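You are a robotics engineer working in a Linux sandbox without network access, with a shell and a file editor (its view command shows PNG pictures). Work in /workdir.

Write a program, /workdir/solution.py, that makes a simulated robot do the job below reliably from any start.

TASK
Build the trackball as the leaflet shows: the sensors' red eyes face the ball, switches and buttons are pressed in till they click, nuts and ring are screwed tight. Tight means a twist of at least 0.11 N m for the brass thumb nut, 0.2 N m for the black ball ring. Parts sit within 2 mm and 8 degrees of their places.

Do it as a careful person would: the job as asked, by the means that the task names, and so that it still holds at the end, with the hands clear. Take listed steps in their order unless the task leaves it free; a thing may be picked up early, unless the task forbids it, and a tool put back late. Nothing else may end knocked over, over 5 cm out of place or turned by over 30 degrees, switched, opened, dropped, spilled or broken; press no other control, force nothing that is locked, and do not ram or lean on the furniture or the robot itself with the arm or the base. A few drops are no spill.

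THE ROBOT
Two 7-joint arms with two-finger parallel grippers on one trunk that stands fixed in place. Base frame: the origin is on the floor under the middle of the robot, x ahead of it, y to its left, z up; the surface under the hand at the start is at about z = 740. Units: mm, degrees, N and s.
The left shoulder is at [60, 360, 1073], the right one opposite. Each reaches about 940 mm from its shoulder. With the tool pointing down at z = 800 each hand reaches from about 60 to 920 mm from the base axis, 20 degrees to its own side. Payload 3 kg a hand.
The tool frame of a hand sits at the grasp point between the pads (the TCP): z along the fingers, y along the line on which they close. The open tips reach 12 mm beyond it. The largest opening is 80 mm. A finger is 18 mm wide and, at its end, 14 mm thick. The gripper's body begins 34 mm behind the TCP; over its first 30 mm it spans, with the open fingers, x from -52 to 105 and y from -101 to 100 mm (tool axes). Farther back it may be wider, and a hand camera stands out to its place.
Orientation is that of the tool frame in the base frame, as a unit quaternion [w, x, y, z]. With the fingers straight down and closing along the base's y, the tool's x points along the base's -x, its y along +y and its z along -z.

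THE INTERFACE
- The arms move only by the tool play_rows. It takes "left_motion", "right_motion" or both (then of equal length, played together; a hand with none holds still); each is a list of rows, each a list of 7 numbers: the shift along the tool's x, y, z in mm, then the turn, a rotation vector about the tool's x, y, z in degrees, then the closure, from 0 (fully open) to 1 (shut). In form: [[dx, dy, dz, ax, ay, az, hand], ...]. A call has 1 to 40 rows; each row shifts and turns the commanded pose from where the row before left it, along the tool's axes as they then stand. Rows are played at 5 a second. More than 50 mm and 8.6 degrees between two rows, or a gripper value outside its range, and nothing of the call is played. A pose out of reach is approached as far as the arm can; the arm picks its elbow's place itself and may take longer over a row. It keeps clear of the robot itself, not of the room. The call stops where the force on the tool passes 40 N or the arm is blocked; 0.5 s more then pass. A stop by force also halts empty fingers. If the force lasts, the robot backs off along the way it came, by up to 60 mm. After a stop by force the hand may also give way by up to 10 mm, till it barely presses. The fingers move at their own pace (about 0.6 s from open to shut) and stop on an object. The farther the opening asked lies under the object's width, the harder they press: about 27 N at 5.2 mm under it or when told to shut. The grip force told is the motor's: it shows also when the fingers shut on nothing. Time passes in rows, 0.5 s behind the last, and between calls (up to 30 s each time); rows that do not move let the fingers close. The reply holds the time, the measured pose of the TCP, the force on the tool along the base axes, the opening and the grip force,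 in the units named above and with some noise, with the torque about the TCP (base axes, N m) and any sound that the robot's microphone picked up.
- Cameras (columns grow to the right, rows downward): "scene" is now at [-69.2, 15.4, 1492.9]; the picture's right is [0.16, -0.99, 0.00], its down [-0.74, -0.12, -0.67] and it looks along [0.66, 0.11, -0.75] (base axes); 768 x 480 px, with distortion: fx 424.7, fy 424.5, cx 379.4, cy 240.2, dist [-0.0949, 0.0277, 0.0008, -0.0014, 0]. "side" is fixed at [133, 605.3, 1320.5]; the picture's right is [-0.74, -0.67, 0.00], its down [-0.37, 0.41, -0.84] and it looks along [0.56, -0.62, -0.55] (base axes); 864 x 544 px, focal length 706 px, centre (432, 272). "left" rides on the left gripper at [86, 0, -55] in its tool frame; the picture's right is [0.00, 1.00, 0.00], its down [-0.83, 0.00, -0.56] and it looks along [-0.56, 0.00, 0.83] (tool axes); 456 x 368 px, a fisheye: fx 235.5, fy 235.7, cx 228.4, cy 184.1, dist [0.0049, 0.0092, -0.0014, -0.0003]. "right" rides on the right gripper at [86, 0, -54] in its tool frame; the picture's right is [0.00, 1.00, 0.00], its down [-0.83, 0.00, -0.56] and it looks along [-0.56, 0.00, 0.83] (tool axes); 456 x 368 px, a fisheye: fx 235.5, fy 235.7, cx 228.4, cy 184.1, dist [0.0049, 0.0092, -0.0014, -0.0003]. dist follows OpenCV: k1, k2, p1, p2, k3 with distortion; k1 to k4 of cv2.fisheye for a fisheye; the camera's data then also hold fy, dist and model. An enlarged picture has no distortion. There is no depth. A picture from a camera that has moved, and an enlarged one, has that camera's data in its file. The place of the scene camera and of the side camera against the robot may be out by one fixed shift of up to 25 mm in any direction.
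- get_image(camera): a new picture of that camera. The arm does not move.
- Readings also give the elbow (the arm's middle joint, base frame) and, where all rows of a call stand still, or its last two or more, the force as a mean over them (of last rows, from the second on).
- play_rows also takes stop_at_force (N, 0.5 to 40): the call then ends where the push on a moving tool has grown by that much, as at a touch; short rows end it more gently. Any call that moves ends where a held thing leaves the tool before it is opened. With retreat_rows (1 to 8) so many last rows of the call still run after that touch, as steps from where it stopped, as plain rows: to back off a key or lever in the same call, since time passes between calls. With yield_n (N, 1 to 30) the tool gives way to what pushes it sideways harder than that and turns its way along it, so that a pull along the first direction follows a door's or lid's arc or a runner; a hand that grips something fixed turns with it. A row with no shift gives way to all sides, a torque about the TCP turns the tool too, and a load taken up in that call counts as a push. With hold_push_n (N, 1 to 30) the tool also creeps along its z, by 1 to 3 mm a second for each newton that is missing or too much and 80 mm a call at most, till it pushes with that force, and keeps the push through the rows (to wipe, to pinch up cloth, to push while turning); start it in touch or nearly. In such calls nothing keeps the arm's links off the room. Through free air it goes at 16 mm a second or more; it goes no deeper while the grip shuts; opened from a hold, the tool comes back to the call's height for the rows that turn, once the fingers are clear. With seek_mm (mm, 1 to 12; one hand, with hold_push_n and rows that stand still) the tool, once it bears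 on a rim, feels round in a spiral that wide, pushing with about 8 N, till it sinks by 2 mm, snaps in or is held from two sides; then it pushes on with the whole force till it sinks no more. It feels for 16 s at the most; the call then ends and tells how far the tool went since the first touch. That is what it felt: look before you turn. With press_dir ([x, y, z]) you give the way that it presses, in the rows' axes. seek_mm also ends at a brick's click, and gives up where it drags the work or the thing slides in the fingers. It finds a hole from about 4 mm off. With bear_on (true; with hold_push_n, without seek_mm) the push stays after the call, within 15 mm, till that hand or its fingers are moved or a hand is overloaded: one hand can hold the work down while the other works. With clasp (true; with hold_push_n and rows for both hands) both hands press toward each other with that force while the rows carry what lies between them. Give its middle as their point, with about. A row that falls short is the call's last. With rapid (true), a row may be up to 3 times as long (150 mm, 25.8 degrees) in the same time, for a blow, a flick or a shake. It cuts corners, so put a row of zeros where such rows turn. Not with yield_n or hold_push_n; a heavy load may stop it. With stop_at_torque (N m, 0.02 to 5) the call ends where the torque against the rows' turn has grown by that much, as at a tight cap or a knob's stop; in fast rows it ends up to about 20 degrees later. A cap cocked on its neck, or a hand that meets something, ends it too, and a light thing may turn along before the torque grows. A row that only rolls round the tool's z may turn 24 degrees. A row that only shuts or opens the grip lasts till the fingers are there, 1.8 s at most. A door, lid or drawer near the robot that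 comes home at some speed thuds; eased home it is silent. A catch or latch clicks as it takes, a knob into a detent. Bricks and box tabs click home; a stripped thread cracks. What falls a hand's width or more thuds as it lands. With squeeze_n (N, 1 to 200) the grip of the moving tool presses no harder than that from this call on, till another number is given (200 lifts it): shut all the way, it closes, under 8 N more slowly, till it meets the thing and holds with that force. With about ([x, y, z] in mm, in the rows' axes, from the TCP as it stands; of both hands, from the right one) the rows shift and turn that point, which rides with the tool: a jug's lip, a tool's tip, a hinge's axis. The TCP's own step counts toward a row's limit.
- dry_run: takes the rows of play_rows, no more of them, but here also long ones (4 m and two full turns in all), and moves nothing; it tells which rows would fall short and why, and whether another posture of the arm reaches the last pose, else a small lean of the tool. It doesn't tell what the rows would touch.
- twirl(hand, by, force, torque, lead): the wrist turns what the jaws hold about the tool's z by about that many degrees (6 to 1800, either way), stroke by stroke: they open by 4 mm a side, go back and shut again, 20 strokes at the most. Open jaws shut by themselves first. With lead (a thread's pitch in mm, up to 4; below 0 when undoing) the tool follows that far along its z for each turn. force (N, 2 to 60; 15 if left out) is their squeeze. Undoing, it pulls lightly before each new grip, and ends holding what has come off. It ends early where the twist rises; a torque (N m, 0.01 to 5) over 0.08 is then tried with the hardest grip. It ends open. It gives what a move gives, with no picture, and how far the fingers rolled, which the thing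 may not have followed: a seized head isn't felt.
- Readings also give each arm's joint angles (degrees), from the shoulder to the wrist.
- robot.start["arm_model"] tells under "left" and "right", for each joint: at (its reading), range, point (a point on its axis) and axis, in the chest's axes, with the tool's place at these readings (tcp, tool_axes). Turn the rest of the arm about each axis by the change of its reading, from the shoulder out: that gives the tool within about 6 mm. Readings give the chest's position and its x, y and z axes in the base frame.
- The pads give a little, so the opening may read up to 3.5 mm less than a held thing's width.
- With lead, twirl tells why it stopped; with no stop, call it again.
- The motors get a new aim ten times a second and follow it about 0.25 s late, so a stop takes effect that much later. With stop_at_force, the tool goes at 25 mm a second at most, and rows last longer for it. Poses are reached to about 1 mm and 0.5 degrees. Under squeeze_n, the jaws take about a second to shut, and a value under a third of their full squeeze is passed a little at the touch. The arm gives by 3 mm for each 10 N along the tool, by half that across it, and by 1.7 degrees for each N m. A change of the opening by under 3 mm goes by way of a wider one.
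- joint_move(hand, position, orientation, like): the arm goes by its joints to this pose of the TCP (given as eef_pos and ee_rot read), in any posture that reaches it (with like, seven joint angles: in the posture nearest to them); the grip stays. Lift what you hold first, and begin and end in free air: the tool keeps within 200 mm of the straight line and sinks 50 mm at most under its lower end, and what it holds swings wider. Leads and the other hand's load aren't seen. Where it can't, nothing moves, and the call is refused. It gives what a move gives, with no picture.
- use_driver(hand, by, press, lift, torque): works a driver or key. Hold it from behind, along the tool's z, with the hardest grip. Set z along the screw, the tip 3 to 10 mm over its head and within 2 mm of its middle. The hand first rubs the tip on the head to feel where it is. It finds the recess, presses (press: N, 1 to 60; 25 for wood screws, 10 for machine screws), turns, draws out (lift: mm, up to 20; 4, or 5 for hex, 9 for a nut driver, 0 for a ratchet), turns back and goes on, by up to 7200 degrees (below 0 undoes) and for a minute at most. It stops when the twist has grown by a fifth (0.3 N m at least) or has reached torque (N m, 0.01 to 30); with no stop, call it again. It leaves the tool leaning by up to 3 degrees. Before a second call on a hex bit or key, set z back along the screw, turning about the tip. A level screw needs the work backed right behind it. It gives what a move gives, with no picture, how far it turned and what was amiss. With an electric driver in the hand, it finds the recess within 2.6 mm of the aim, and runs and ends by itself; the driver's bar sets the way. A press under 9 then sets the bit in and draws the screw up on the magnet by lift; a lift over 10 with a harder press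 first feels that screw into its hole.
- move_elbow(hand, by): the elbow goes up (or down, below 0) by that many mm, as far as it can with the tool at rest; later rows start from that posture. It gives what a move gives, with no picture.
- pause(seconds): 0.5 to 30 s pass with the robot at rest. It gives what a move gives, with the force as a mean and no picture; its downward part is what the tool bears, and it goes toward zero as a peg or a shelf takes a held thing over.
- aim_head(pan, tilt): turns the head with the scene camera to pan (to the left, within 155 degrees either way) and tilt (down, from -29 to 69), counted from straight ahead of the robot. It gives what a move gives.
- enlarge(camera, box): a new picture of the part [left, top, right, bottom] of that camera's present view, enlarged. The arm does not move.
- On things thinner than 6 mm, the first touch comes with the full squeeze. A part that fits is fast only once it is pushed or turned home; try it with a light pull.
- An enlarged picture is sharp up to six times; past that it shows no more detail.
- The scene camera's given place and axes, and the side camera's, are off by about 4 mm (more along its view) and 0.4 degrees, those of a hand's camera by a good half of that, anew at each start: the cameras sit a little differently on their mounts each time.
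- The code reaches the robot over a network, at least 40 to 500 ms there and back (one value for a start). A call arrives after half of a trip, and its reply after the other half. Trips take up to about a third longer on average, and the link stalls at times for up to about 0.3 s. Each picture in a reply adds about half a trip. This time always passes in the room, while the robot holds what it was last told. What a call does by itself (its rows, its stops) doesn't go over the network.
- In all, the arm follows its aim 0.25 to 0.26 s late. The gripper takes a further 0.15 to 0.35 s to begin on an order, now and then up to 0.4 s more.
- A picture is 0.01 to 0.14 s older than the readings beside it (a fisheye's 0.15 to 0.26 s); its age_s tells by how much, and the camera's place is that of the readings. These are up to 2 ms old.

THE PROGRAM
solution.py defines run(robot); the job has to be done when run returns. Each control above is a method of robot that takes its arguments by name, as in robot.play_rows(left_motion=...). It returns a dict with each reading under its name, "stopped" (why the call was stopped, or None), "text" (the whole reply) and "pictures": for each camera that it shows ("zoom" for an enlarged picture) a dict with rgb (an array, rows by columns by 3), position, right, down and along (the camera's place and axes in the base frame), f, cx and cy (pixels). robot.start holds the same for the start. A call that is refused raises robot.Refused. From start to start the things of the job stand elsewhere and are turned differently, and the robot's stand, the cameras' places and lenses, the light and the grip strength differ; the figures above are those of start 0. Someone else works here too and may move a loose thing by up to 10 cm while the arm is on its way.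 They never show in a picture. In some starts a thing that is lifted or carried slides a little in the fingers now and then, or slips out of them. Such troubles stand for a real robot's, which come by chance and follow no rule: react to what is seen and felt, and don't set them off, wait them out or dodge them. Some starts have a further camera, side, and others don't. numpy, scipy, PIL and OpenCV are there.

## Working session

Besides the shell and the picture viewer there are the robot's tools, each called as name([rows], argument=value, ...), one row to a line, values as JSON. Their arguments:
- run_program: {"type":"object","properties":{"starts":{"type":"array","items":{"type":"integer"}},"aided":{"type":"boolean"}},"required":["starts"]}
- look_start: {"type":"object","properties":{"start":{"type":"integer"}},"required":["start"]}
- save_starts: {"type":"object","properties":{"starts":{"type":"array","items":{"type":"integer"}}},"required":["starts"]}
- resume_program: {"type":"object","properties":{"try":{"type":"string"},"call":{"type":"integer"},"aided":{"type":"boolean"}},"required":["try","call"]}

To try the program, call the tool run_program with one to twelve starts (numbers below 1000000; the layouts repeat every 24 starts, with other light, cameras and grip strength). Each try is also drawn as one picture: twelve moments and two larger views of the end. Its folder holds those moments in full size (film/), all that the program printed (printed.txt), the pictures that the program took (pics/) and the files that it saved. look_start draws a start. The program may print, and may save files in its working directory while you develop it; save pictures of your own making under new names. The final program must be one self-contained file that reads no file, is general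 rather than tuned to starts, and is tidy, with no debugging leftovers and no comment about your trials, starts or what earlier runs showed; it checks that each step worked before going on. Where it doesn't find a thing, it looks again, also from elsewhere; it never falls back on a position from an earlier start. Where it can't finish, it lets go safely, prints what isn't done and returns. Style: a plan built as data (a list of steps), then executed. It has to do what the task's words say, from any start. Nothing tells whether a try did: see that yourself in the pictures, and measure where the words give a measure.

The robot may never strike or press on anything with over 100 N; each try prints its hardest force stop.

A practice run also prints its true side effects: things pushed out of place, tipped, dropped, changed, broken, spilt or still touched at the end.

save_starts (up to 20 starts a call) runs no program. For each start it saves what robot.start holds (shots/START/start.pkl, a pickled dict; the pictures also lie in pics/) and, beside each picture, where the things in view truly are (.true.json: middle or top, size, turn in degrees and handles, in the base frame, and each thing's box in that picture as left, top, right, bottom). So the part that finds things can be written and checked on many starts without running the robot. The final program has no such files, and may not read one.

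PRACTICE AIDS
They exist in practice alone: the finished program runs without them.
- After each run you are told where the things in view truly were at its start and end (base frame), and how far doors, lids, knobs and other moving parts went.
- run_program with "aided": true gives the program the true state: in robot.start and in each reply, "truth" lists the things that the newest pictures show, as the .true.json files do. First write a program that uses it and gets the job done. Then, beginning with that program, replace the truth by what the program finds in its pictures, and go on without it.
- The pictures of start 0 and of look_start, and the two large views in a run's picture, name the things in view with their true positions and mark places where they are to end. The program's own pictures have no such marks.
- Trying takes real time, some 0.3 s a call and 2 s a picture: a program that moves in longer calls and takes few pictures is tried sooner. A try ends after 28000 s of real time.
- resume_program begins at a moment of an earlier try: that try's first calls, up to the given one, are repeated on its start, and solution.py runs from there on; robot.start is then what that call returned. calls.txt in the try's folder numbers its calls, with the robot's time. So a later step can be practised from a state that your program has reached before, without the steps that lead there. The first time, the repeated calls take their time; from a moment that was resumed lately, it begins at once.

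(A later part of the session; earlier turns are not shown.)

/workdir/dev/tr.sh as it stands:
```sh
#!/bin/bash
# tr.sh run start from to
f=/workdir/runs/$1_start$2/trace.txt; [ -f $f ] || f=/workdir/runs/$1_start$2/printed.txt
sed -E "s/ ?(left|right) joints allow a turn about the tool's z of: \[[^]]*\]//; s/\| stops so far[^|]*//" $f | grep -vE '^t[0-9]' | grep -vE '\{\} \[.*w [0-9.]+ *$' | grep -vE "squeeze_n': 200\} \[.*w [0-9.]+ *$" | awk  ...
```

run_program(starts=[60,61,62,63,64,65,66,67,68,69,70,71], aided=true)

```text
start 60: the program ran to its end; ended at 2097 s after 1070 calls; force stops 0; side effects: none; picture: runs/028_start60/film.png
truly, at the start (base frame, mm): steel roller middle [618.0, 38.0, 759.0], turned -90.0 degrees; steel roller middle [666.0, 38.0, 759.0], turned -90.0 degrees; steel roller middle [714.0, 38.0, 759.0], turned -90.0 degrees; blue sensor middle [584.0, 4.0, 757.0], turned -124.0 degrees; blue sensor middle [816.0, 114.0, 751.0], turned 155.0 degrees; grey scroll wheel middle [782.0, 38.0, 763.0], turned -90.0 degrees; trackball cover middle [645.0, -240.0, 762.0], turned -5.0 degrees; yellow ball middle [823.0, 140.0, 769.0], turned 44.0 degrees; teal click switch middle [520.0, 29.0, 749.0], turned -38.0 degrees; teal click switch middle [546.0, -55.0, 749.0], turned -113.0 degrees; brass thumb nut middle [840.0, -50.0, 756.0], turned -50.0 degrees; brass thumb nut middle [562.0, -153.0, 749.0], turned -27.0 degrees; brass thumb nut middle [850.0, -143.0, 756.0], turned 154.0 degrees; black ball ring middle [810.0, -266.0, 752.0], turned -90.0 degrees; red button middle [463.0, 142.0, 749.0], turned 50.0 degrees; red button middle [623.0, 226.0, 749.0], turned 103.0 degrees
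truly, at the end (base frame, mm): steel roller middle [698.0, -97.0, 769.0], turned -32.0 degrees; steel roller middle [700.0, -61.0, 769.0], turned -152.0 degrees; steel roller middle [730.0, -80.0, 769.0], turned -92.0 degrees; blue sensor middle [727.0, -112.0, 769.0], turned -152.0 degrees; blue sensor middle [729.0, -48.0, 769.0], turned -32.0 degrees; grey scroll wheel middle [650.0, -77.0, 776.0], turned -92.0 degrees; trackball cover middle [684.0, -79.0, 774.0], turned -92.0 degrees; yellow ball middle [709.0, -79.0, 786.0], turned 38.0 degrees; teal click switch middle [648.0, -107.0, 768.0], turned 88.0 degrees; teal click switch middle [651.0, -47.0, 768.0], turned -93.0 degrees; brass thumb nut middle [751.0, -43.0, 794.0], turned 88.0 degrees; brass thumb nut middle [617.0, -76.0, 794.0], turned -43.0 degrees; brass thumb nut middle [748.0, -119.0, 794.0], turned 110.0 degrees; black ball ring middle [710.0, -80.0, 790.0], turned -94.0 degrees; red button middle [651.0, -48.0, 786.0], turned 66.0 degrees; red button middle [649.0, -108.0, 786.0], turned 83.0 degrees
t166 roller 3: the right hand was stopped: stopped in row 8 (right hand): the held thing left the tool; the commanded pose is now the measured one
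t288 sensor 1: injected drop
t497 sensor 1: the left hand was stopped: stopped in row 4 (left hand): the held thing left the tool; the commanded pose is now the measured one
t809 scroll wheel: injected drop
t1003 switch 2: injected drop
t1144 thumb nut 1: injected drop
t1881 ball ring: injected drop
t2096 The trackball is built.

start 61: the program ran to its end; ended at 1298 s after 701 calls; force stops 0; side effects: none; picture: runs/028_start61/film.png
truly, at the start (base frame, mm): steel roller middle [568.0, 188.0, 759.0], turned -90.0 degrees; steel roller middle [616.0, 188.0, 759.0], turned -90.0 degrees; steel roller middle [664.0, 188.0, 759.0], turned -90.0 degrees; blue sensor middle [733.0, -44.0, 757.0], turned 100.0 degrees; blue sensor middle [731.0, -4.0, 757.0], turned -120.0 degrees; grey scroll wheel middle [732.0, 188.0, 763.0], turned -90.0 degrees; trackball cover middle [559.0, -110.0, 762.0], turned 61.0 degrees; yellow ball middle [497.0, 335.0, 762.0], turned -170.0 degrees; teal click switch middle [649.0, 319.0, 755.0], turned -131.0 degrees; teal click switch middle [657.0, 375.0, 749.0], turned 67.0 degrees; brass thumb nut middle [758.0, 69.0, 756.0], turned -2.0 degrees; brass thumb nut middle [682.0, -16.0, 756.0], turned 23.0 degrees; brass thumb nut middle [779.0, 31.0, 756.0], turned 16.0 degrees; black ball ring middle [761.0, -131.0, 752.0], turned -143.0 degrees; red button middle [513.0, 170.0, 753.0], turned 95.0 degrees; red button middle [475.0, 231.0, 749.0], turned -126.0 degrees
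truly, at the end (base frame, mm): steel roller middle [650.0, 52.0, 769.0], turned -30.0 degrees; steel roller middle [650.0, 88.0, 769.0], turned 30.0 degrees; steel roller middle [682.0, 70.0, 769.0], turned -90.0 degrees; blue sensor middle [679.0, 38.0, 769.0], turned -150.0 degrees; blue sensor middle [680.0, 102.0, 769.0], turned -30.0 degrees; grey scroll wheel middle [601.0, 70.0, 776.0], turned -90.0 degrees; trackball cover middle [635.0, 70.0, 774.0], turned -90.0 degrees; yellow ball middle [661.0, 70.0, 786.0], turned 174.0 degrees; teal click switch middle [601.0, 100.0, 768.0], turned -91.0 degrees; teal click switch middle [601.0, 40.0, 768.0], turned -91.0 degrees; brass thumb nut middle [701.0, 108.0, 794.0], turned 95.0 degrees; brass thumb nut middle [568.0, 70.0, 794.0], turned 7.0 degrees; brass thumb nut middle [701.0, 32.0, 794.0], turned -119.0 degrees; black ball ring middle [661.0, 70.0, 790.0], turned -163.0 degrees; red button middle [602.0, 100.0, 786.0], turned 155.0 degrees; red button middle [601.0, 40.0, 786.0], turned -98.0 degrees
t84 roller 2: injected drop
t681 thumb nut 2: injected drop
t1298 The trackball is built.

start 62: the program ran to its end; ended at 1576 s after 868 calls; force stops 0; side effects: none; picture: runs/028_start62/film.png
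truly, at the start (base frame, mm): steel roller middle [618.0, 88.0, 759.0], turned -90.0 degrees; steel roller middle [666.0, 88.0, 759.0], turned -90.0 degrees; steel roller middle [714.0, 88.0, 759.0], turned -90.0 degrees; blue sensor middle [587.0, 81.0, 757.0], turned -5.0 degrees; blue sensor middle [680.0, 211.0, 757.0], turned -60.0 degrees; grey scroll wheel middle [782.0, 88.0, 763.0], turned -90.0 degrees; trackball cover middle [603.0, -197.0, 762.0], turned 111.0 degrees; yellow ball middle [829.0, -13.0, 769.0], turned -140.0 degrees; teal click switch middle [494.0, 216.0, 749.0], turned -58.0 degrees; teal click switch middle [758.0, 125.0, 755.0], turned 6.0 degrees; brass thumb nut middle [833.0, 77.0, 756.0], turned -25.0 degrees; brass thumb nut middle [692.0, 131.0, 756.0], turned 125.0 degrees; brass thumb nut middle [828.0, -167.0, 756.0], turned -19.0 degrees; black ball ring middle [821.0, -257.0, 752.0], turned -109.0 degrees; red button middle [480.0, -41.0, 749.0], turned -121.0 degrees; red button middle [584.0, 314.0, 749.0], turned -3.0 degrees
truly, at the end (base frame, mm): steel roller middle [698.0, -48.0, 769.0], turned 149.0 degrees; steel roller middle [699.0, -12.0, 769.0], turned -151.0 degrees; steel roller middle [730.0, -31.0, 769.0], turned -91.0 degrees; blue sensor middle [728.0, 1.0, 769.0], turned -32.0 degrees; blue sensor middle [726.0, -63.0, 769.0], turned -152.0 degrees; grey scroll wheel middle [649.0, -29.0, 776.0], turned -91.0 degrees; trackball cover middle [683.0, -30.0, 774.0], turned -92.0 degrees; yellow ball middle [709.0, -31.0, 786.0], turned 127.0 degrees; teal click switch middle [648.0, -59.0, 768.0], turned -92.0 degrees; teal click switch middle [650.0, 1.0, 768.0], turned -91.0 degrees; brass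 thumb nut middle [750.0, 6.0, 794.0], turned 157.0 degrees; brass thumb nut middle [616.0, -28.0, 794.0], turned 90.0 degrees; brass thumb nut middle [748.0, -70.0, 794.0], turned 147.0 degrees; black ball ring middle [709.0, -31.0, 790.0], turned -111.0 degrees; red button middle [650.0, 1.0, 786.0], turned -61.0 degrees; red button middle [648.0, -59.0, 786.0], turned -53.0 degrees
t175 roller 3: injected drop
t515 switch 2: injected drop
t1316 ball ring: injected drop
t1503 button 2: injected drop
t1576 The trackball is built.

start 63: the program ran to its end; ended at 1704 s after 883 calls; force stops 0; side effects: none; picture: runs/028_start63/film.png
truly, at the start (base frame, mm): steel roller middle [618.0, 138.0, 759.0], turned -90.0 degrees; steel roller middle [666.0, 138.0, 759.0], turned -90.0 degrees; steel roller middle [714.0, 138.0, 759.0], turned -90.0 degrees; blue sensor middle [841.0, 245.0, 757.0], turned 5.0 degrees; blue sensor middle [601.0, 256.0, 757.0], turned 5.0 degrees; grey scroll wheel middle [782.0, 138.0, 763.0], turned -90.0 degrees; trackball cover middle [631.0, -142.0, 762.0], turned 154.0 degrees; yellow ball middle [823.0, 83.0, 769.0], turned 136.0 degrees; teal click switch middle [564.0, 316.0, 745.0], turned 27.0 degrees; teal click switch middle [712.0, 268.0, 755.0], turned -62.0 degrees; brass thumb nut middle [772.0, -197.0, 756.0], turned -35.0 degrees; brass thumb nut middle [558.0, -5.0, 749.0], turned 165.0 degrees; brass thumb nut middle [732.0, -218.0, 756.0], turned -90.0 degrees; black ball ring middle [772.0, -120.0, 752.0], turned 147.0 degrees; red button middle [785.0, 320.0, 749.0], turned 126.0 degrees; red button middle [487.0, 205.0, 749.0], turned 91.0 degrees
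truly, at the end (base frame, mm): steel roller middle [702.0, 1.0, 769.0], turned 151.0 degrees; steel roller middle [702.0, 38.0, 769.0], turned -149.0 degrees; steel roller middle [734.0, 20.0, 769.0], turned -89.0 degrees; blue sensor middle [731.0, 52.0, 769.0], turned -29.0 degrees; blue sensor middle [731.0, -13.0, 769.0], turned -149.0 degrees; grey scroll wheel middle [653.0, 18.0, 776.0], turned -89.0 degrees; trackball cover middle [687.0, 19.0, 774.0], turned -89.0 degrees; yellow ball middle [713.0, 19.0, 786.0], turned -147.0 degrees; teal click switch middle [653.0, -11.0, 768.0], turned -90.0 degrees; teal click switch middle [652.0, 49.0, 768.0], turned -90.0 degrees; brass thumb nut middle [752.0, 58.0, 794.0], turned 170.0 degrees; brass thumb nut middle [620.0, 18.0, 794.0], turned 19.0 degrees; brass thumb nut middle [753.0, -18.0, 794.0], turned 7.0 degrees; black ball ring middle [713.0, 20.0, 790.0], turned 79.0 degrees; red button middle [653.0, -11.0, 786.0], turned 58.0 degrees; red button middle [652.0, 49.0, 786.0], turned 86.0 degrees
t251 sensor 2: injected drop
t346 scroll wheel: injected drop
t868 thumb nut 2: injected drop
t1354 ball ring: injected drop
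t1440 ball ring: no loose ring is to be seen
t1631 button 2: injected drop
t1704 The trackball is built.

start 64: the program ran to its end; ended at 1471 s after 838 calls; force stops 0; side effects: none; picture: runs/028_start64/film.png
truly, at the start (base frame, mm): steel roller middle [568.0, 138.0, 759.0], turned -90.0 degrees; steel roller middle [616.0, 138.0, 759.0], turned -90.0 degrees; steel roller middle [664.0, 138.0, 759.0], turned -90.0 degrees; blue sensor middle [799.0, 166.0, 757.0], turned 33.0 degrees; blue sensor middle [795.0, -74.0, 757.0], turned 170.0 degrees; grey scroll wheel middle [732.0, 138.0, 763.0], turned -90.0 degrees; trackball cover middle [618.0, -130.0, 762.0], turned -90.0 degrees; yellow ball middle [535.0, 254.0, 769.0], turned -82.0 degrees; teal click switch middle [594.0, 317.0, 749.0], turned -88.0 degrees; teal click switch middle [767.0, 5.0, 755.0], turned 55.0 degrees; brass thumb nut middle [732.0, 174.0, 756.0], turned 10.0 degrees; brass thumb nut middle [602.0, -226.0, 756.0], turned 178.0 degrees; brass thumb nut middle [508.0, -28.0, 749.0], turned 155.0 degrees; black ball ring middle [760.0, -166.0, 752.0], turned -90.0 degrees; red button middle [705.0, 272.0, 756.0], turned -179.0 degrees; red button middle [499.0, 96.0, 749.0], turned 97.0 degrees
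truly, at the end (base frame, mm): steel roller middle [648.0, 0.0, 769.0], turned -34.0 degrees; steel roller middle [650.0, 36.0, 769.0], turned -154.0 degrees; steel roller middle [681.0, 16.0, 769.0], turned -94.0 degrees; blue sensor middle [680.0, 48.0, 769.0], turned -34.0 degrees; blue sensor middle [676.0, -16.0, 769.0], turned -154.0 degrees; grey scroll wheel middle [600.0, 21.0, 776.0], turned -95.0 degrees; trackball cover middle [633.0, 19.0, 774.0], turned -94.0 degrees; yellow ball middle [660.0, 17.0, 786.0], turned -100.0 degrees; teal click switch middle [598.0, -8.0, 768.0], turned 85.0 degrees; teal click switch middle [602.0, 52.0, 768.0], turned -94.0 degrees; brass thumb nut middle [702.0, 52.0, 794.0], turned 123.0 degrees; brass thumb nut middle [697.0, -23.0, 794.0], turned 45.0 degrees; brass thumb nut middle [567.0, 24.0, 794.0], turned -59.0 degrees; black ball ring middle [659.0, 17.0, 790.0], turned -98.0 degrees; red button middle [597.0, -9.0, 786.0], turned 131.0 degrees; red button middle [601.0, 51.0, 786.0], turned 147.0 degrees
t77 roller 2: injected drop
t355 sensor 2: injected drop
t445 scroll wheel: injected drop
t1219 ball ring: injected drop
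t1345 button 1: injected drop
t1409 button 2: injected drop
t1471 The trackball is built.

start 65: the program ran to its end; ended at 1931 s after 960 calls; force stops 0; side effects: none; picture: runs/028_start65/film.png
truly, at the start (base frame, mm): steel roller middle [568.0, 88.0, 759.0], turned -90.0 degrees; steel roller middle [616.0, 88.0, 759.0], turned -90.0 degrees; steel roller middle [664.0, 88.0, 759.0], turned -90.0 degrees; blue sensor middle [687.0, 206.0, 757.0], turned -136.0 degrees; blue sensor middle [781.0, -138.0, 757.0], turned 103.0 degrees; grey scroll wheel middle [732.0, 88.0, 763.0], turned -90.0 degrees; trackball cover middle [618.0, -180.0, 762.0], turned -90.0 degrees; yellow ball middle [534.0, 172.0, 769.0], turned 43.0 degrees; teal click switch middle [512.0, -169.0, 752.0], turned -142.0 degrees; teal click switch middle [801.0, 6.0, 755.0], turned 87.0 degrees; brass thumb nut middle [775.0, 85.0, 756.0], turned 78.0 degrees; brass thumb nut middle [488.0, -84.0, 749.0], turned -18.0 degrees; brass thumb nut middle [661.0, -281.0, 756.0], turned -96.0 degrees; black ball ring middle [746.0, -259.0, 752.0], turned -5.0 degrees; red button middle [464.0, -51.0, 749.0], turned 65.0 degrees; red button middle [470.0, 292.0, 749.0], turned 154.0 degrees
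truly, at the end (base frame, mm): steel roller middle [647.0, -47.0, 769.0], turned -30.0 degrees; steel roller middle [647.0, -10.0, 769.0], turned -150.0 degrees; steel roller middle [678.0, -29.0, 769.0], turned -90.0 degrees; blue sensor middle [676.0, 3.0, 769.0], turned -30.0 degrees; blue sensor middle [675.0, -61.0, 769.0], turned -150.0 degrees; grey scroll wheel middle [597.0, -29.0, 776.0], turned -90.0 degrees; trackball cover middle [630.0, -28.0, 774.0], turned -90.0 degrees; yellow ball middle [657.0, -29.0, 786.0], turned 27.0 degrees; teal click switch middle [597.0, 2.0, 768.0], turned -91.0 degrees; teal click switch middle [597.0, -58.0, 768.0], turned 89.0 degrees; brass thumb nut middle [697.0, 9.0, 794.0], turned 166.0 degrees; brass thumb nut middle [564.0, -28.0, 794.0], turned 21.0 degrees; brass thumb nut middle [697.0, -67.0, 794.0], turned 129.0 degrees; black ball ring middle [656.0, -28.0, 790.0], turned -41.0 degrees; red button middle [596.0, 2.0, 786.0], turned 126.0 degrees; red button middle [596.0, -58.0, 786.0], turned 56.0 degrees
t244 sensor 1: injected drop
t481 sensor 2: injected drop
t929 switch 2: injected drop
t1273 thumb nut 2: injected drop
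t1710 ball ring: injected drop
t1931 The trackball is built.

start 66: the program ran to its end; ended at 2019 s after 939 calls; force stops 0; side effects: none; picture: runs/028_start66/film.png
truly, at the start (base frame, mm): steel roller middle [568.0, 238.0, 759.0], turned -90.0 degrees; steel roller middle [616.0, 238.0, 759.0], turned -90.0 degrees; steel roller middle [664.0, 238.0, 759.0], turned -90.0 degrees; blue sensor middle [662.0, 459.0, 750.0], turned 69.0 degrees; blue sensor middle [788.0, 251.0, 757.0], turned -24.0 degrees; grey scroll wheel middle [732.0, 238.0, 763.0], turned -90.0 degrees; trackball cover middle [565.0, -26.0, 762.0], turned 95.0 degrees; yellow ball middle [489.0, 243.0, 762.0], turned -9.0 degrees; teal click switch middle [752.0, 446.0, 749.0], turned -93.0 degrees; teal click switch middle [566.0, 379.0, 755.0], turned -65.0 degrees; brass thumb nut middle [765.0, 90.0, 756.0], turned -76.0 degrees; brass thumb nut middle [496.0, 100.0, 749.0], turned 73.0 degrees; brass thumb nut middle [658.0, -130.0, 756.0], turned -25.0 degrees; black ball ring middle [733.0, -32.0, 752.0], turned -18.0 degrees; red button middle [767.0, 191.0, 756.0], turned -44.0 degrees; red button middle [513.0, 410.0, 749.0], turned 11.0 degrees
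truly, at the end (base frame, mm): steel roller middle [646.0, 102.0, 769.0], turned 152.0 degrees; steel roller middle [645.0, 138.0, 769.0], turned -148.0 degrees; steel roller middle [677.0, 121.0, 769.0], turned 92.0 degrees; blue sensor middle [675.0, 89.0, 769.0], turned -148.0 degrees; blue sensor middle [674.0, 153.0, 769.0], turned -28.0 degrees; grey scroll wheel middle [596.0, 119.0, 776.0], turned -89.0 degrees; trackball cover middle [631.0, 120.0, 774.0], turned -88.0 degrees; yellow ball middle [656.0, 121.0, 786.0], turned -22.0 degrees; teal click switch middle [597.0, 89.0, 768.0], turned 91.0 degrees; teal click switch middle [595.0, 149.0, 768.0], turned -89.0 degrees; brass thumb nut middle [695.0, 160.0, 794.0], turned 0.0 degrees; brass thumb nut middle [563.0, 118.0, 794.0], turned -113.0 degrees; brass thumb nut middle [697.0, 84.0, 794.0], turned -159.0 degrees; black ball ring middle [685.0, 32.0, 752.0], turned 159.0 degrees; red button middle [767.0, 191.0, 756.0], turned -44.0 degrees; red button middle [513.0, 410.0, 749.0], turned 11.0 degrees
t251 sensor 2: injected drop
t306 sensor 2: the hand met something 4 mm above the sensor
t714 cover: injected drop
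t1410 ball ring: injected drop
t1451 ball ring: a ring is not where it was seen
t1487 ball ring: a ring is not where it was seen
t1579 ball ring: no loose ring is to be seen
t1664 ball ring: no loose ring is to be seen
t1738 ball ring: no loose ring is to be seen
t1842 ball ring: no loose ring is to be seen
t1926 ball ring: no loose ring is to be seen
t2012 ball ring: no loose ring is to be seen
t2019 Not done: ball ring, button 1, button 2, look over the trackball

start 67: the program ran to its end; ended at 859 s after 370 calls; force stops 0; side effects: none; picture: runs/028_start67/film.png
truly, at the start (base frame, mm): steel roller middle [568.0, 38.0, 759.0], turned -90.0 degrees; steel roller middle [616.0, 38.0, 759.0], turned -90.0 degrees; steel roller middle [664.0, 38.0, 759.0], turned -90.0 degrees; blue sensor middle [597.0, 182.0, 757.0], turned 4.0 degrees; blue sensor middle [733.0, -212.0, 757.0], turned 124.0 degrees; grey scroll wheel middle [732.0, 38.0, 763.0], turned -90.0 degrees; trackball cover middle [585.0, -239.0, 762.0], turned 176.0 degrees; yellow ball middle [684.0, 83.0, 769.0], turned -95.0 degrees; teal click switch middle [785.0, 69.0, 755.0], turned 69.0 degrees; teal click switch middle [688.0, 177.0, 755.0], turned 29.0 degrees; brass thumb nut middle [512.0, 66.0, 749.0], turned -77.0 degrees; brass thumb nut middle [784.0, -187.0, 756.0], turned 28.0 degrees; brass thumb nut middle [678.0, -328.0, 756.0], turned -57.0 degrees; black ball ring middle [759.0, -284.0, 752.0], turned -52.0 degrees; red button middle [494.0, 197.0, 749.0], turned 20.0 degrees; red button middle [468.0, 71.0, 749.0], turned 73.0 degrees
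truly, at the end (base frame, mm): steel roller middle [648.0, -96.0, 769.0], turned -30.0 degrees; steel roller middle [648.0, -61.0, 769.0], turned -149.0 degrees; steel roller middle [679.0, -78.0, 769.0], turned -89.0 degrees; blue sensor middle [676.0, -47.0, 769.0], turned -30.0 degrees; blue sensor middle [677.0, -110.0, 769.0], turned -150.0 degrees; grey scroll wheel middle [618.0, -84.0, 770.0], turned -60.0 degrees; trackball cover middle [585.0, -239.0, 762.0], turned 176.0 degrees; yellow ball middle [684.0, 83.0, 769.0], turned -95.0 degrees; teal click switch middle [785.0, 69.0, 755.0], turned 69.0 degrees; teal click switch middle [688.0, 177.0, 755.0], turned 29.0 degrees; brass thumb nut middle [512.0, 66.0, 749.0], turned -77.0 degrees; brass thumb nut middle [784.0, -187.0, 756.0], turned 28.0 degrees; brass thumb nut middle [678.0, -328.0, 756.0], turned -57.0 degrees; black ball ring middle [759.0, -284.0, 752.0], turned -52.0 degrees; red button middle [494.0, 197.0, 749.0], turned 20.0 degrees; red button middle [468.0, 71.0, 749.0], turned 73.0 degrees
t182 sensor 1: injected drop
t536 scroll wheel: injected drop
t587 scroll wheel: there is no room to grip the wheel
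t626 scroll wheel: there is no room to grip the wheel
t662 scroll wheel: there is no room to grip the wheel
t699 scroll wheel: there is no room to grip the wheel
t738 scroll wheel: there is no room to grip the wheel
t775 scroll wheel: there is no room to grip the wheel
t813 scroll wheel: there is no room to grip the wheel
t850 scroll wheel: there is no room to grip the wheel
t859 Not done: scroll wheel, switch 1, switch 2, look over the inside, cover, thumb nut 1, thumb nut 2, thumb nut 3, ball, ball ring, button 1, button 2, look over the trackball

start 68: the program ran to its end; ended at 1809 s after 842 calls; force stops 0; side effects: none; picture: runs/028_start68/film.png
truly, at the start (base frame, mm): steel roller middle [568.0, 188.0, 759.0], turned -90.0 degrees; steel roller middle [616.0, 188.0, 759.0], turned -90.0 degrees; steel roller middle [664.0, 188.0, 759.0], turned -90.0 degrees; blue sensor middle [806.0, -173.0, 757.0], turned 60.0 degrees; blue sensor middle [498.0, 149.0, 749.0], turned 177.0 degrees; grey scroll wheel middle [732.0, 188.0, 763.0], turned -90.0 degrees; trackball cover middle [531.0, -83.0, 762.0], turned 168.0 degrees; yellow ball middle [504.0, 350.0, 762.0], turned -54.0 degrees; teal click switch middle [782.0, 188.0, 755.0], turned -62.0 degrees; teal click switch middle [526.0, 273.0, 755.0], turned 111.0 degrees; brass thumb nut middle [627.0, -90.0, 756.0], turned 22.0 degrees; brass thumb nut middle [734.0, -40.0, 756.0], turned -120.0 degrees; brass thumb nut middle [777.0, -40.0, 756.0], turned -35.0 degrees; black ball ring middle [681.0, -119.0, 752.0], turned 89.0 degrees; red button middle [504.0, 100.0, 749.0], turned 34.0 degrees; red button middle [713.0, 338.0, 759.0], turned -170.0 degrees
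truly, at the end (base frame, mm): steel roller middle [649.0, 54.0, 769.0], turned 150.0 degrees; steel roller middle [649.0, 90.0, 769.0], turned 30.0 degrees; steel roller middle [681.0, 72.0, 769.0], turned -90.0 degrees; blue sensor middle [678.0, 40.0, 769.0], turned -150.0 degrees; blue sensor middle [679.0, 104.0, 769.0], turned -30.0 degrees; grey scroll wheel middle [600.0, 72.0, 776.0], turned -91.0 degrees; trackball cover middle [634.0, 72.0, 774.0], turned -90.0 degrees; yellow ball middle [660.0, 72.0, 786.0], turned -85.0 degrees; teal click switch middle [600.0, 42.0, 768.0], turned -90.0 degrees; teal click switch middle [600.0, 102.0, 768.0], turned 90.0 degrees; brass thumb nut middle [567.0, 72.0, 794.0], turned -103.0 degrees; brass thumb nut middle [700.0, 110.0, 794.0], turned 64.0 degrees; brass thumb nut middle [700.0, 34.0, 794.0], turned 173.0 degrees; black ball ring middle [660.0, 72.0, 790.0], turned 180.0 degrees; red button middle [600.0, 101.0, 786.0], turned 99.0 degrees; red button middle [600.0, 41.0, 786.0], turned 103.0 degrees
t155 roller 3: injected drop
t210 roller 3: the roller sticks on the chassis
t539 scroll wheel: injected drop
t812 switch 2: injected drop
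t1808 The trackball is built.

start 69: the program ran to its end; ended at 1966 s after 991 calls; force stops 0; side effects: none; picture: runs/028_start69/film.png
truly, at the start (base frame, mm): steel roller middle [618.0, 88.0, 759.0], turned -90.0 degrees; steel roller middle [666.0, 88.0, 759.0], turned -90.0 degrees; steel roller middle [714.0, 88.0, 759.0], turned -90.0 degrees; blue sensor middle [830.0, -26.0, 757.0], turned -139.0 degrees; blue sensor middle [534.0, -3.0, 750.0], turned 3.0 degrees; grey scroll wheel middle [782.0, 88.0, 763.0], turned -90.0 degrees; trackball cover middle [668.0, -180.0, 762.0], turned -90.0 degrees; yellow ball middle [770.0, 213.0, 769.0], turned -171.0 degrees; teal click switch middle [520.0, 88.0, 749.0], turned 132.0 degrees; teal click switch middle [562.0, 270.0, 749.0], turned 77.0 degrees; brass thumb nut middle [548.0, -59.0, 749.0], turned 36.0 degrees; brass thumb nut middle [791.0, -99.0, 756.0], turned -1.0 degrees; brass thumb nut middle [684.0, -274.0, 756.0], turned -114.0 degrees; black ball ring middle [828.0, -244.0, 752.0], turned 82.0 degrees; red button middle [549.0, 222.0, 754.0], turned 91.0 degrees; red button middle [516.0, 214.0, 749.0], turned -26.0 degrees
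truly, at the end (base frame, mm): steel roller middle [701.0, -48.0, 769.0], turned -31.0 degrees; steel roller middle [702.0, -11.0, 769.0], turned -151.0 degrees; steel roller middle [733.0, -31.0, 769.0], turned -91.0 degrees; blue sensor middle [730.0, -62.0, 769.0], turned -152.0 degrees; blue sensor middle [731.0, 2.0, 769.0], turned -31.0 degrees; grey scroll wheel middle [652.0, -29.0, 776.0], turned -91.0 degrees; trackball cover middle [686.0, -30.0, 774.0], turned -91.0 degrees; yellow ball middle [712.0, -30.0, 786.0], turned 176.0 degrees; teal click switch middle [652.0, 1.0, 768.0], turned 89.0 degrees; teal click switch middle [651.0, -59.0, 768.0], turned 88.0 degrees; brass thumb nut middle [619.0, -28.0, 794.0], turned 150.0 degrees; brass thumb nut middle [752.0, 7.0, 794.0], turned 39.0 degrees; brass thumb nut middle [751.0, -69.0, 794.0], turned 115.0 degrees; black ball ring middle [712.0, -30.0, 790.0], turned -76.0 degrees; red button middle [653.0, 1.0, 786.0], turned 108.0 degrees; red button middle [652.0, -59.0, 786.0], turned -39.0 degrees
t233 sensor 1: injected drop
t330 sensor 2: injected drop
t440 scroll wheel: injected drop
t607 switch 2: injected drop
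t666 switch 2: the hand met something 3 mm above the switch
t762 switch 2: the left hand was stopped: stopped in row 27 (left hand): the held thing left the tool; the commanded pose is now the measured one
t1140 thumb nut 2: injected drop
t1634 ball ring: injected drop
t1966 The trackball is built.

start 70: the program ran to its end; ended at 879 s after 427 calls; force stops 0; side effects: tb board is still touched; tb switch0 is still touched; picture: runs/028_start70/film.png
truly, at the start (base frame, mm): steel roller middle [568.0, 38.0, 759.0], turned -90.0 degrees; steel roller middle [616.0, 38.0, 759.0], turned -90.0 degrees; steel roller middle [664.0, 38.0, 759.0], turned -90.0 degrees; blue sensor middle [516.0, 115.0, 748.0], turned 82.0 degrees; blue sensor middle [509.0, -206.0, 750.0], turned 57.0 degrees; grey scroll wheel middle [732.0, 38.0, 763.0], turned -90.0 degrees; trackball cover middle [618.0, -230.0, 762.0], turned -90.0 degrees; yellow ball middle [580.0, 159.0, 769.0], turned -104.0 degrees; teal click switch middle [797.0, 73.0, 755.0], turned 116.0 degrees; teal click switch middle [567.0, -4.0, 755.0], turned 78.0 degrees; brass thumb nut middle [675.0, 93.0, 756.0], turned 66.0 degrees; brass thumb nut middle [781.0, -1.0, 756.0], turned 129.0 degrees; brass thumb nut middle [563.0, -305.0, 756.0], turned -159.0 degrees; black ball ring middle [760.0, -266.0, 752.0], turned -90.0 degrees; red button middle [509.0, -43.0, 749.0], turned -126.0 degrees; red button middle [645.0, 259.0, 749.0], turned 37.0 degrees
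truly, at the end (base frame, mm): steel roller middle [649.0, -98.0, 769.0], turned -30.0 degrees; steel roller middle [648.0, -63.0, 769.0], turned -150.0 degrees; steel roller middle [679.0, -81.0, 769.0], turned -90.0 degrees; blue sensor middle [677.0, -113.0, 769.0], turned -150.0 degrees; blue sensor middle [677.0, -48.0, 769.0], turned -30.0 degrees; grey scroll wheel middle [599.0, -81.0, 776.0], turned -90.0 degrees; trackball cover middle [618.0, -230.0, 762.0], turned -90.0 degrees; yellow ball middle [580.0, 159.0, 769.0], turned -104.0 degrees; teal click switch middle [796.0, 73.0, 781.0], turned 116.0 degrees; teal click switch middle [599.0, -50.0, 768.0], turned 89.0 degrees; brass thumb nut middle [675.0, 93.0, 756.0], turned 66.0 degrees; brass thumb nut middle [781.0, -1.0, 756.0], turned 129.0 degrees; brass thumb nut middle [563.0, -305.0, 756.0], turned -159.0 degrees; black ball ring middle [760.0, -266.0, 752.0], turned -90.0 degrees; red button middle [509.0, -43.0, 749.0], turned -126.0 degrees; red button middle [645.0, 259.0, 749.0], turned 37.0 degrees
t50 roller 1: injected drop
t520 scroll wheel: injected drop
t598 scroll wheel: no loose wheel is to be seen
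t685 scroll wheel: no loose wheel is to be seen
t825 switch 2: the left hand was stopped: stopped in row 12 (left hand): the force on the tool changed by as much as was asked; the commanded pose now lies on the row's line, as far along as the tool got
t831 switch 2: the left hand was stopped: stopped in row 12 (left hand): the force on the tool changed by as much as was asked; the commanded pose now lies on the row's line, as far along as the tool got
t837 switch 2: the left hand was stopped: stopped in row 12 (left hand): the force on the tool changed by as much as was asked; the commanded pose now lies on the row's line, as far along as the tool got
t843 switch 2: the left hand was stopped: stopped in row 12 (left hand): the force on the tool changed by as much as was asked; the commanded pose now lies on the row's line, as far along as the tool got
t848 switch 2: the left hand was stopped: stopped in row 12 (left hand): the force on the tool changed by as much as was asked; the commanded pose now lies on the row's line, as far along as the tool got
t854 switch 2: the left hand was stopped: stopped in row 12 (left hand): the force on the tool changed by as much as was asked; the commanded pose now lies on the row's line, as far along as the tool got
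t860 switch 2: the left hand was stopped: stopped in row 12 (left hand): the force on the tool changed by as much as was asked; the commanded pose now lies on the row's line, as far along as the tool got
t866 switch 2: the left hand was stopped: stopped in row 11 (left hand): the force on the tool changed by as much as was asked; the commanded pose now lies on the row's line, as far along as the tool got
t872 switch 2: the left hand was stopped: stopped in row 12 (left hand): the force on the tool changed by as much as was asked; the commanded pose now lies on the row's line, as far along as the tool got
t878 clearing the left hand: the left hand was stopped: stopped in row 12 (left hand): the force on the tool changed by as much as was asked; the commanded pose now lies on the row's line, as far along as the tool got
t878 Not done: switch 2, look over the inside, cover, thumb nut 1, thumb nut 2, thumb nut 3, ball, ball ring, button 1, button 2, look over the trackball

start 71: the program ran to its end; ended at 1920 s after 1023 calls; force stops 0; side effects: none; picture: runs/028_start71/film.png
truly, at the start (base frame, mm): steel roller middle [618.0, 88.0, 759.0], turned -90.0 degrees; steel roller middle [666.0, 88.0, 759.0], turned -90.0 degrees; steel roller middle [714.0, 88.0, 759.0], turned -90.0 degrees; blue sensor middle [547.0, -40.0, 749.0], turned 171.0 degrees; blue sensor middle [638.0, -255.0, 757.0], turned 20.0 degrees; grey scroll wheel middle [782.0, 88.0, 763.0], turned -90.0 degrees; trackball cover middle [668.0, -180.0, 762.0], turned -90.0 degrees; yellow ball middle [811.0, -44.0, 769.0], turned 173.0 degrees; teal click switch middle [535.0, 226.0, 749.0], turned -107.0 degrees; teal click switch middle [858.0, 232.0, 755.0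], turned -46.0 degrees; brass thumb nut middle [760.0, 148.0, 756.0], turned 55.0 degrees; brass thumb nut middle [578.0, -88.0, 756.0], turned -99.0 degrees; brass thumb nut middle [558.0, 51.0, 749.0], turned 58.0 degrees; black ball ring middle [810.0, -216.0, 752.0], turned -90.0 degrees; red button middle [587.0, 202.0, 756.0], turned -157.0 degrees; red button middle [801.0, 228.0, 756.0], turned 138.0 degrees
truly, at the end (base frame, mm): steel roller middle [698.0, -47.0, 769.0], turned -30.0 degrees; steel roller middle [698.0, -11.0, 769.0], turned -150.0 degrees; steel roller middle [730.0, -28.0, 769.0], turned -90.0 degrees; blue sensor middle [727.0, 3.0, 769.0], turned -30.0 degrees; blue sensor middle [727.0, -61.0, 769.0], turned -150.0 degrees; grey scroll wheel middle [649.0, -29.0, 776.0], turned -90.0 degrees; trackball cover middle [682.0, -29.0, 774.0], turned -90.0 degrees; yellow ball middle [708.0, -29.0, 786.0], turned 98.0 degrees; teal click switch middle [648.0, 1.0, 768.0], turned 90.0 degrees; teal click switch middle [649.0, -59.0, 768.0], turned 89.0 degrees; brass thumb nut middle [748.0, 9.0, 794.0], turned 67.0 degrees; brass thumb nut middle [615.0, -29.0, 794.0], turned 35.0 degrees; brass thumb nut middle [749.0, -67.0, 794.0], turned 93.0 degrees; black ball ring middle [735.0, -135.0, 752.0], turned -49.0 degrees; red button middle [587.0, 202.0, 756.0], turned -157.0 degrees; red button middle [801.0, 228.0, 756.0], turned 138.0 degrees
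t250 sensor 2: injected drop
t286 sensor 2: a sensor is not where it was seen
t380 scroll wheel: injected drop
t458 scroll wheel: no loose wheel is to be seen
t1273 ball: injected drop
t1363 ball ring: injected drop
t1397 ball ring: a ring is not where it was seen
t1429 ball ring: a ring is not where it was seen
t1513 ball ring: no loose ring is to be seen
t1608 ball ring: no loose ring is to be seen
t1686 ball ring: no loose ring is to be seen
t1755 ball ring: no loose ring is to be seen
t1832 ball ring: no loose ring is to be seen
t1914 ball ring: no loose ring is to be seen
t1920 Not done: ball ring, button 1, button 2, look over the trackball
```

```bash
cd /workdir/dev; ls /workdir/runs | tail -14; ./tr.sh 028 70 | tail -62 | cut -c1-250 | head -50
```

```text
026_start22
026_start23
028_start60
028_start61
028_start62
028_start63
028_start64
028_start65
028_start66
028_start67
028_start68
028_start69
028_start70
028_start71
[354 t744]      r {'stop_at_force': 5} [598.6, -80.7, 793.7] F [-0.3, -1.0, 0.3] Tz 0.02 w 8.2 stopped in row 13 (right hand): the force 
[357 t747]   chassis q0.87 571 [631.82 -80.25 759.3    0.01   0.01   0.02]
[357 t747]   sits scroll wheel True q0.91 54 [ 0.21 -0.22  0.51 -0.08 -0.   -0.4 ]
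[357 t747] == fit switch 1
[360 t755]   swivel right 107 tilt 0 bend 38
[361 t755]   recognise switch 2 q0.96 [567.09  -4.07 754.98] tilt 0
[362 t755]   grasp right c13 [567.03  -4.12 765.98] tilt0 wind-2 w10 op26 direct True
[364 t763]      r {'stop_at_force': 6} [567.5, -4.3, 797.5] F [0.5, -1.2, -0.3] Tz 0.01 w 25.6 
[364 t763]   swivel right 106 tilt 0 bend 33
[366 t765]      r {'stop_at_force': 6} [566.7, -3.8, 784.2] F [-1.0, 0.0, -0.5] Tz -0.01 w 25.6 
[367 t768]      r {'stop_at_force': 6} [567.1, -3.9, 766.4] F [0.1, -0.8, -0.3] Tz 0.0 w 25.6 
[370 t771]   load True q0.95 [-0.    0.   10.92] w 9.3 tilt 1.2
[371 t773]   swivel right 108 tilt 2 bend 33
[372 t773]   load True q0.93 [ 0.33  0.05 10.71] w 9.3 tilt 0.3
[373 t773]   chassis q0.78 410 [632.41 -81.41 759.44  -0.04   0.02  -0.08]
[373 t773]   goal [598.41 -51.25 778.55] tilt 1.4 off [-1.11 -0.25 41.25]
[375 t777]      r {'stop_at_force': 6} [598.2, -52.0, 789.5] F [-0.4, 0.0, -0.2] Tz 0.0 w 9.3 
[376 t777]   load True q0.73 [ 0.46  0.06 10.52] w 9.3 tilt 1.2
[377 t777]   chassis q0.74 370 [632.59 -81.02 759.46  -0.02   0.03  -0.13]
[377 t777]   goal [598.63 -50.88 778.39] tilt 2.3 off [-0.43 -1.12 11.11]
[378 t781]      r {'stop_at_force': 5} [598.7, -50.6, 780.2] F [-0.6, -1.2, 0.4] Tz -0.01 w 9.3 stopped in row 7 (right hand): the force 
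[379 t783]      r {'stop_at_force': 12} [598.6, -50.9, 778.3] F [-0.1, -0.9, 0.2] Tz 0.0 w 9.3 heard: snap | stopped in row 5 (right hand): the force 
[382 t786]   chassis q0.88 477 [632.71 -81.36 759.35  -0.13   0.05  -0.1 ]
[382 t786]   sits switch 1 True q0.80 51 [-0.01 -0.38  0.47 -1.19  0.16  0.54]
[382 t786] == fit switch 2
[387 t801]      l {'stop_at_force': 6} [788.9, 74.4, 839.8] F [0.6, 0.0, -0.3] Tz -0.03 w 59.7 
[388 t801]   recognise switch 2 q0.96 [797.11  73.   755.12] tilt 1
[389 t801]   grasp left c122 [795.96  72.42 760.85] tilt25 wind93 w20 op36 direct False
[391 t810]      l {'stop_at_force': 6} [795.9, 72.3, 792.4] F [0.2, -1.0, -0.1] Tz 0.02 w 35.4 
[393 t812]      l {'stop_at_force': 6} [796.3, 72.8, 778.3] F [0.1, 0.1, -0.1] Tz -0.01 w 35.4 
[394 t815]      l {'stop_at_force': 6} [796.4, 72.4, 761.9] F [-1.3, -0.3, 3.1] Tz -0.05 w 35.4 
[395 t816]      l {'stop_at_force': 4} [796.3, 72.4, 761.9] F [1.6, 0.6, 2.3] Tz -0.02 w 35.4 
[398 t818]   load True q0.94 [1.83 0.04 7.75] w 19.3 tilt 23.3
[400 t825]      l {'stop_at_force': 6} [792.2, 72.4, 785.3] F [-0.2, 1.3, 0.8] Tz -0.02 w 19.3 stopped in row 12 (left hand): the force 
[400 t825] !! switch 2: the left hand was stopped: stopped in row 12 (left hand): the force on the tool changed by as much as was asked; the commanded pose now lies on the row's line, as far along as the tool g
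[400 t825] == recover switch 2
[403 t831]      l {'stop_at_force': 6} [793.7, 70.6, 785.8] F [-0.9, -0.5, -1.1] Tz -0.03 w 19.3 stopped in row 12 (left hand): the force 
[403 t831] !! switch 2: the left hand was stopped: stopped in row 12 (left hand): the force on the tool changed by as much as was asked; the commanded pose now lies on the row's line, as far along as the tool g
[403 t831] == recover switch 2
[406 t837]      l {'stop_at_force': 6} [792.7, 70.4, 786.4] F [-0.7, -0.1, 1.0] Tz 0.05 w 19.3 stopped in row 12 (left hand): the force 
[406 t837] !! switch 2: the left hand was stopped: stopped in row 12 (left hand): the force on the tool changed by as much as was asked; the commanded pose now lies on the row's line, as far along as the tool g
[406 t837] == recover switch 2
[409 t843]      l {'stop_at_force': 6} [792.5, 71.3, 785.6] F [0.0, -0.3, 0.7] Tz -0.05 w 19.3 stopped in row 12 (left hand): the force 
[409 t843] !! switch 2: the left hand was stopped: stopped in row 12 (left hand): the force on the tool changed by as much as was asked; the commanded pose now lies on the row's line, as far along as the tool g
[409 t843] == recover switch 2
[412 t848]      l {'stop_at_force': 6} [793.4, 70.2, 785.6] F [0.2, -0.6, 1.2] Tz 0.05 w 19.3 stopped in row 12 (left hand): the force 
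[412 t848] !! switch 2: the left hand was stopped: stopped in row 12 (left hand): the force on the tool changed by as much as was asked; the commanded pose now lies on the row's line, as far along as the tool g
[412 t848] == recover switch 2
[415 t854]      l {'stop_at_force': 6} [793.2, 71.1, 786.4] F [0.7, 1.0, 0.9] Tz 0.0 w 19.3 stopped in row 12 (left hand): the force 
[415 t854] !! switch 2: the left hand was stopped: stopped in row 12 (left hand): the force on the tool changed by as much as was asked; the commanded pose now lies on the row's line, as far along as the tool g
```

```bash
cd /workdir/dev; for s in 66 71 63; do echo == $s; ./tr.sh 028 $s 0 9999 330 | awk '/DROP ring/{f=1} f' | grep -E "DROP|MISS|seen|stock|recognise|!!" | head -24; done
```

```text
== 66
[651 t1410] DROP ring speed 16 row 25 at [679.27  74.75 828.47]
[652 t1410] !! ball ring: injected drop
[664 t1424] stock True [630.71 120.62 759.41   0.     0.     1.61] [('ring', 683, 34, 0.74), ('button', 512, 411, 0.86), ('button', 767, 191, 0.81)]
[664 t1424] seen ring [685.0, 32.0, 752.0] tilt 180
[670 t1447]   recognise ring 2 q0.52 [685.52  30.74 752.89] tilt 5
[672 t1451]   recognise ring 3 q0.50 [684.06  32.5  747.54] tilt 4
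[672 t1451] !! ball ring: a ring is not where it was seen
[684 t1462] stock True [629.64 119.19 759.4   -0.     0.     1.63] [('ring', 683, 32, 0.63), ('button', 513, 409, 0.77), ('button', 767, 190, 0.65)]
[684 t1462] seen ring [685.0, 32.0, 752.0] tilt 180
[689 t1483]   recognise ring 2 q0.51 [684.49  33.31 747.4 ] tilt 4
[691 t1487]   recognise ring 3 q0.52 [684.75  33.27 747.49] tilt 4
[691 t1487] !! ball ring: a ring is not where it was seen
[703 t1499] stock True [630.62 117.15 759.38   0.     0.     1.48] [('ring', 675, 85, 0.55), ('button', 512, 410, 0.92), ('button', 768, 190, 0.72)]
[703 t1499] MISS ring [685.0, 32.0, 752.0] tilt 180
[708 t1519]   recognise ring 2 q0.29 [682.79  72.69 787.44] tilt 27
[714 t1533]   recognise ring 2 q0.27 [839.79 476.5  751.43] tilt 25
[718 t1542]   recognise ring 2 q0.17 [652.43 326.43 746.64] tilt 42
[722 t1550]   recognise ring 2 q0.20 [622.23 322.15 752.56] tilt 24
[727 t1566]   recognise ring 2 q0.17 [ 551.1  -143.49  739.6 ] tilt 44
[731 t1575]   recognise ring 2 q0.49 [686.24  31.74 748.84] tilt 4
[733 t1579]   recognise ring 3 q0.48 [686.02  31.55 748.95] tilt 4
[733 t1579] !! ball ring: no loose ring is to be seen
[745 t1591] stock True [630.02 120.52 759.41   0.     0.     1.63] [('ring', 785, 193, 0.25), ('button', 512, 411, 0.87), ('button', 767, 191, 0.82)]
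[745 t1591] MISS ring [685.0, 32.0, 752.0] tilt 180
== 71
[743 t1363] DROP ring speed 40 row 19 at [729.5  -68.07 829.18]
[744 t1363] !! ball ring: injected drop
[756 t1377] stock True [682.6  -29.8  759.41   0.     0.     0.36] [('ring', 733, -135, 0.7), ('button', 587, 201, 1.0), ('button', 801, 228, 0.76)]
[756 t1377] seen ring [735.0, -135.0, 752.0] tilt 180
[761 t1393]   recognise ring 2 q0.54 [ 735.43 -135.68  749.25] tilt 12
[763 t1397]   recognise ring 3 q0.51 [ 734.93 -135.71  749.39] tilt 12
[763 t1397] !! ball ring: a ring is not where it was seen
[775 t1408] stock True [681.9  -29.82 759.4   -0.     0.     0.49] [('ring', 733, -136, 0.61), ('button', 587, 201, 0.9), ('button', 803, 229, 0.57)]
[775 t1408] seen ring [735.0, -135.0, 752.0] tilt 180
[781 t1426]   recognise ring 2 q0.54 [ 735.22 -135.65  749.03] tilt 12
[783 t1429]   recognise ring 3 q0.50 [ 735.32 -136.12  747.61] tilt 4
[783 t1429] !! ball ring: a ring is not where it was seen
[795 t1440] stock True [682.37 -29.97 759.41   0.     0.     0.36] [('ring', 720, -53, 0.55), ('button', 583, 200, 0.81), ('button', 802, 227, 0.71)]
[795 t1440] MISS ring [735.0, -135.0, 752.0] tilt 180
[800 t1456]   recognise ring 2 q0.17 [714.18 -41.21 801.47] tilt 32
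[804 t1464]   recognise ring 2 q0.52 [ 735.91 -135.06  747.65] tilt 13
[806 t1468]   recognise ring 3 q0.52 [ 735.09 -135.61  749.15] tilt 12
[811 t1481]   recognise ring 2 q0.17 [701.21 175.83 752.27] tilt 37
[815 t1488]   recognise ring 2 q0.20 [673.02 181.8  752.55] tilt 49
[820 t1499]   recognise ring 2 q0.17 [ 601.63 -294.04  741.23] tilt 47
[825 t1513]   recognise ring 2 q0.18 [784.   183.93 749.94] tilt 36
[825 t1513] !! ball ring: no loose ring is to be seen
[836 t1523] stock True [683.01 -29.83 759.4    0.     0.     0.44] [('ring', 912, 335, 0.21), ('button', 586, 203, 1.0), ('button', 801, 229, 0.77)]
[836 t1523] MISS ring [735.0, -135.0, 752.0] tilt 180
== 63
[697 t1354] DROP ring speed 40 row 17 at [708.5   21.65 830.7 ]
[698 t1354] !! ball ring: injected drop
[708 t1366] stock True [682.24  20.51 759.4    0.    -0.     0.88] [('ring', 709, 20, 0.55), ('button', 488, 205, 0.95), ('button', 788, 320, 0.79)]
[708 t1366] seen ring [709.0, 21.0, 792.0] tilt 0
[713 t1384]   recognise ring 2 q0.31 [708.45  25.18 812.39] tilt 26
[718 t1396]   recognise ring 2 q0.25 [892.83 393.91 740.36] tilt 36
[722 t1405]   recognise ring 2 q0.18 [701.57 226.47 752.1 ] tilt 36
[728 t1418]   recognise ring 2 q0.21 [733.72 -14.24 780.8 ] tilt 38
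[733 t1432]   recognise ring 2 q0.16 [673.24 229.73 751.27] tilt 49
[737 t1440]   recognise ring 2 q0.18 [633.26  62.64 750.97] tilt 44
[737 t1440] !! ball ring: no loose ring is to be seen
[749 t1451] stock True [682.38  20.39 759.41   0.     0.     0.91] [('ring', 643, 35, 0.24), ('button', 488, 206, 0.97), ('button', 787, 319, 0.65)]
[749 t1451] MISS ring [709.0, 21.0, 792.0] tilt 0
[754 t1470]   recognise ring 2 q0.16 [646.25  29.98 786.11] tilt 31
[760 t1480]   recognise ring 2 q0.39 [707.03  19.63 787.97] tilt 36
[762 t1484]   recognise ring 3 q0.62 [708.78  20.71 793.23] tilt 3
[794 t1556]   recognise button 2 q0.96 [486.74 205.13 749.3 ] tilt 0
[826 t1609]   recognise button 2 q0.96 [785.32 319.76 749.21] tilt 0
[839 t1631] DROP button speed 40 row 5 at [751.75 235.95 817.92]
[839 t1631] !! button 2: injected drop
[851 t1642] stock True [686.47  19.03 759.4   -0.    -0.     0.43] [('button', 748, 224, 0.81)]
[851 t1642] seen button [746.0, 223.0, 756.0] tilt 0
[857 t1659]   recognise button 2 q0.96 [745.55 223.32 756.24] tilt 0
[883 t1704] !! The trackball is built.
```

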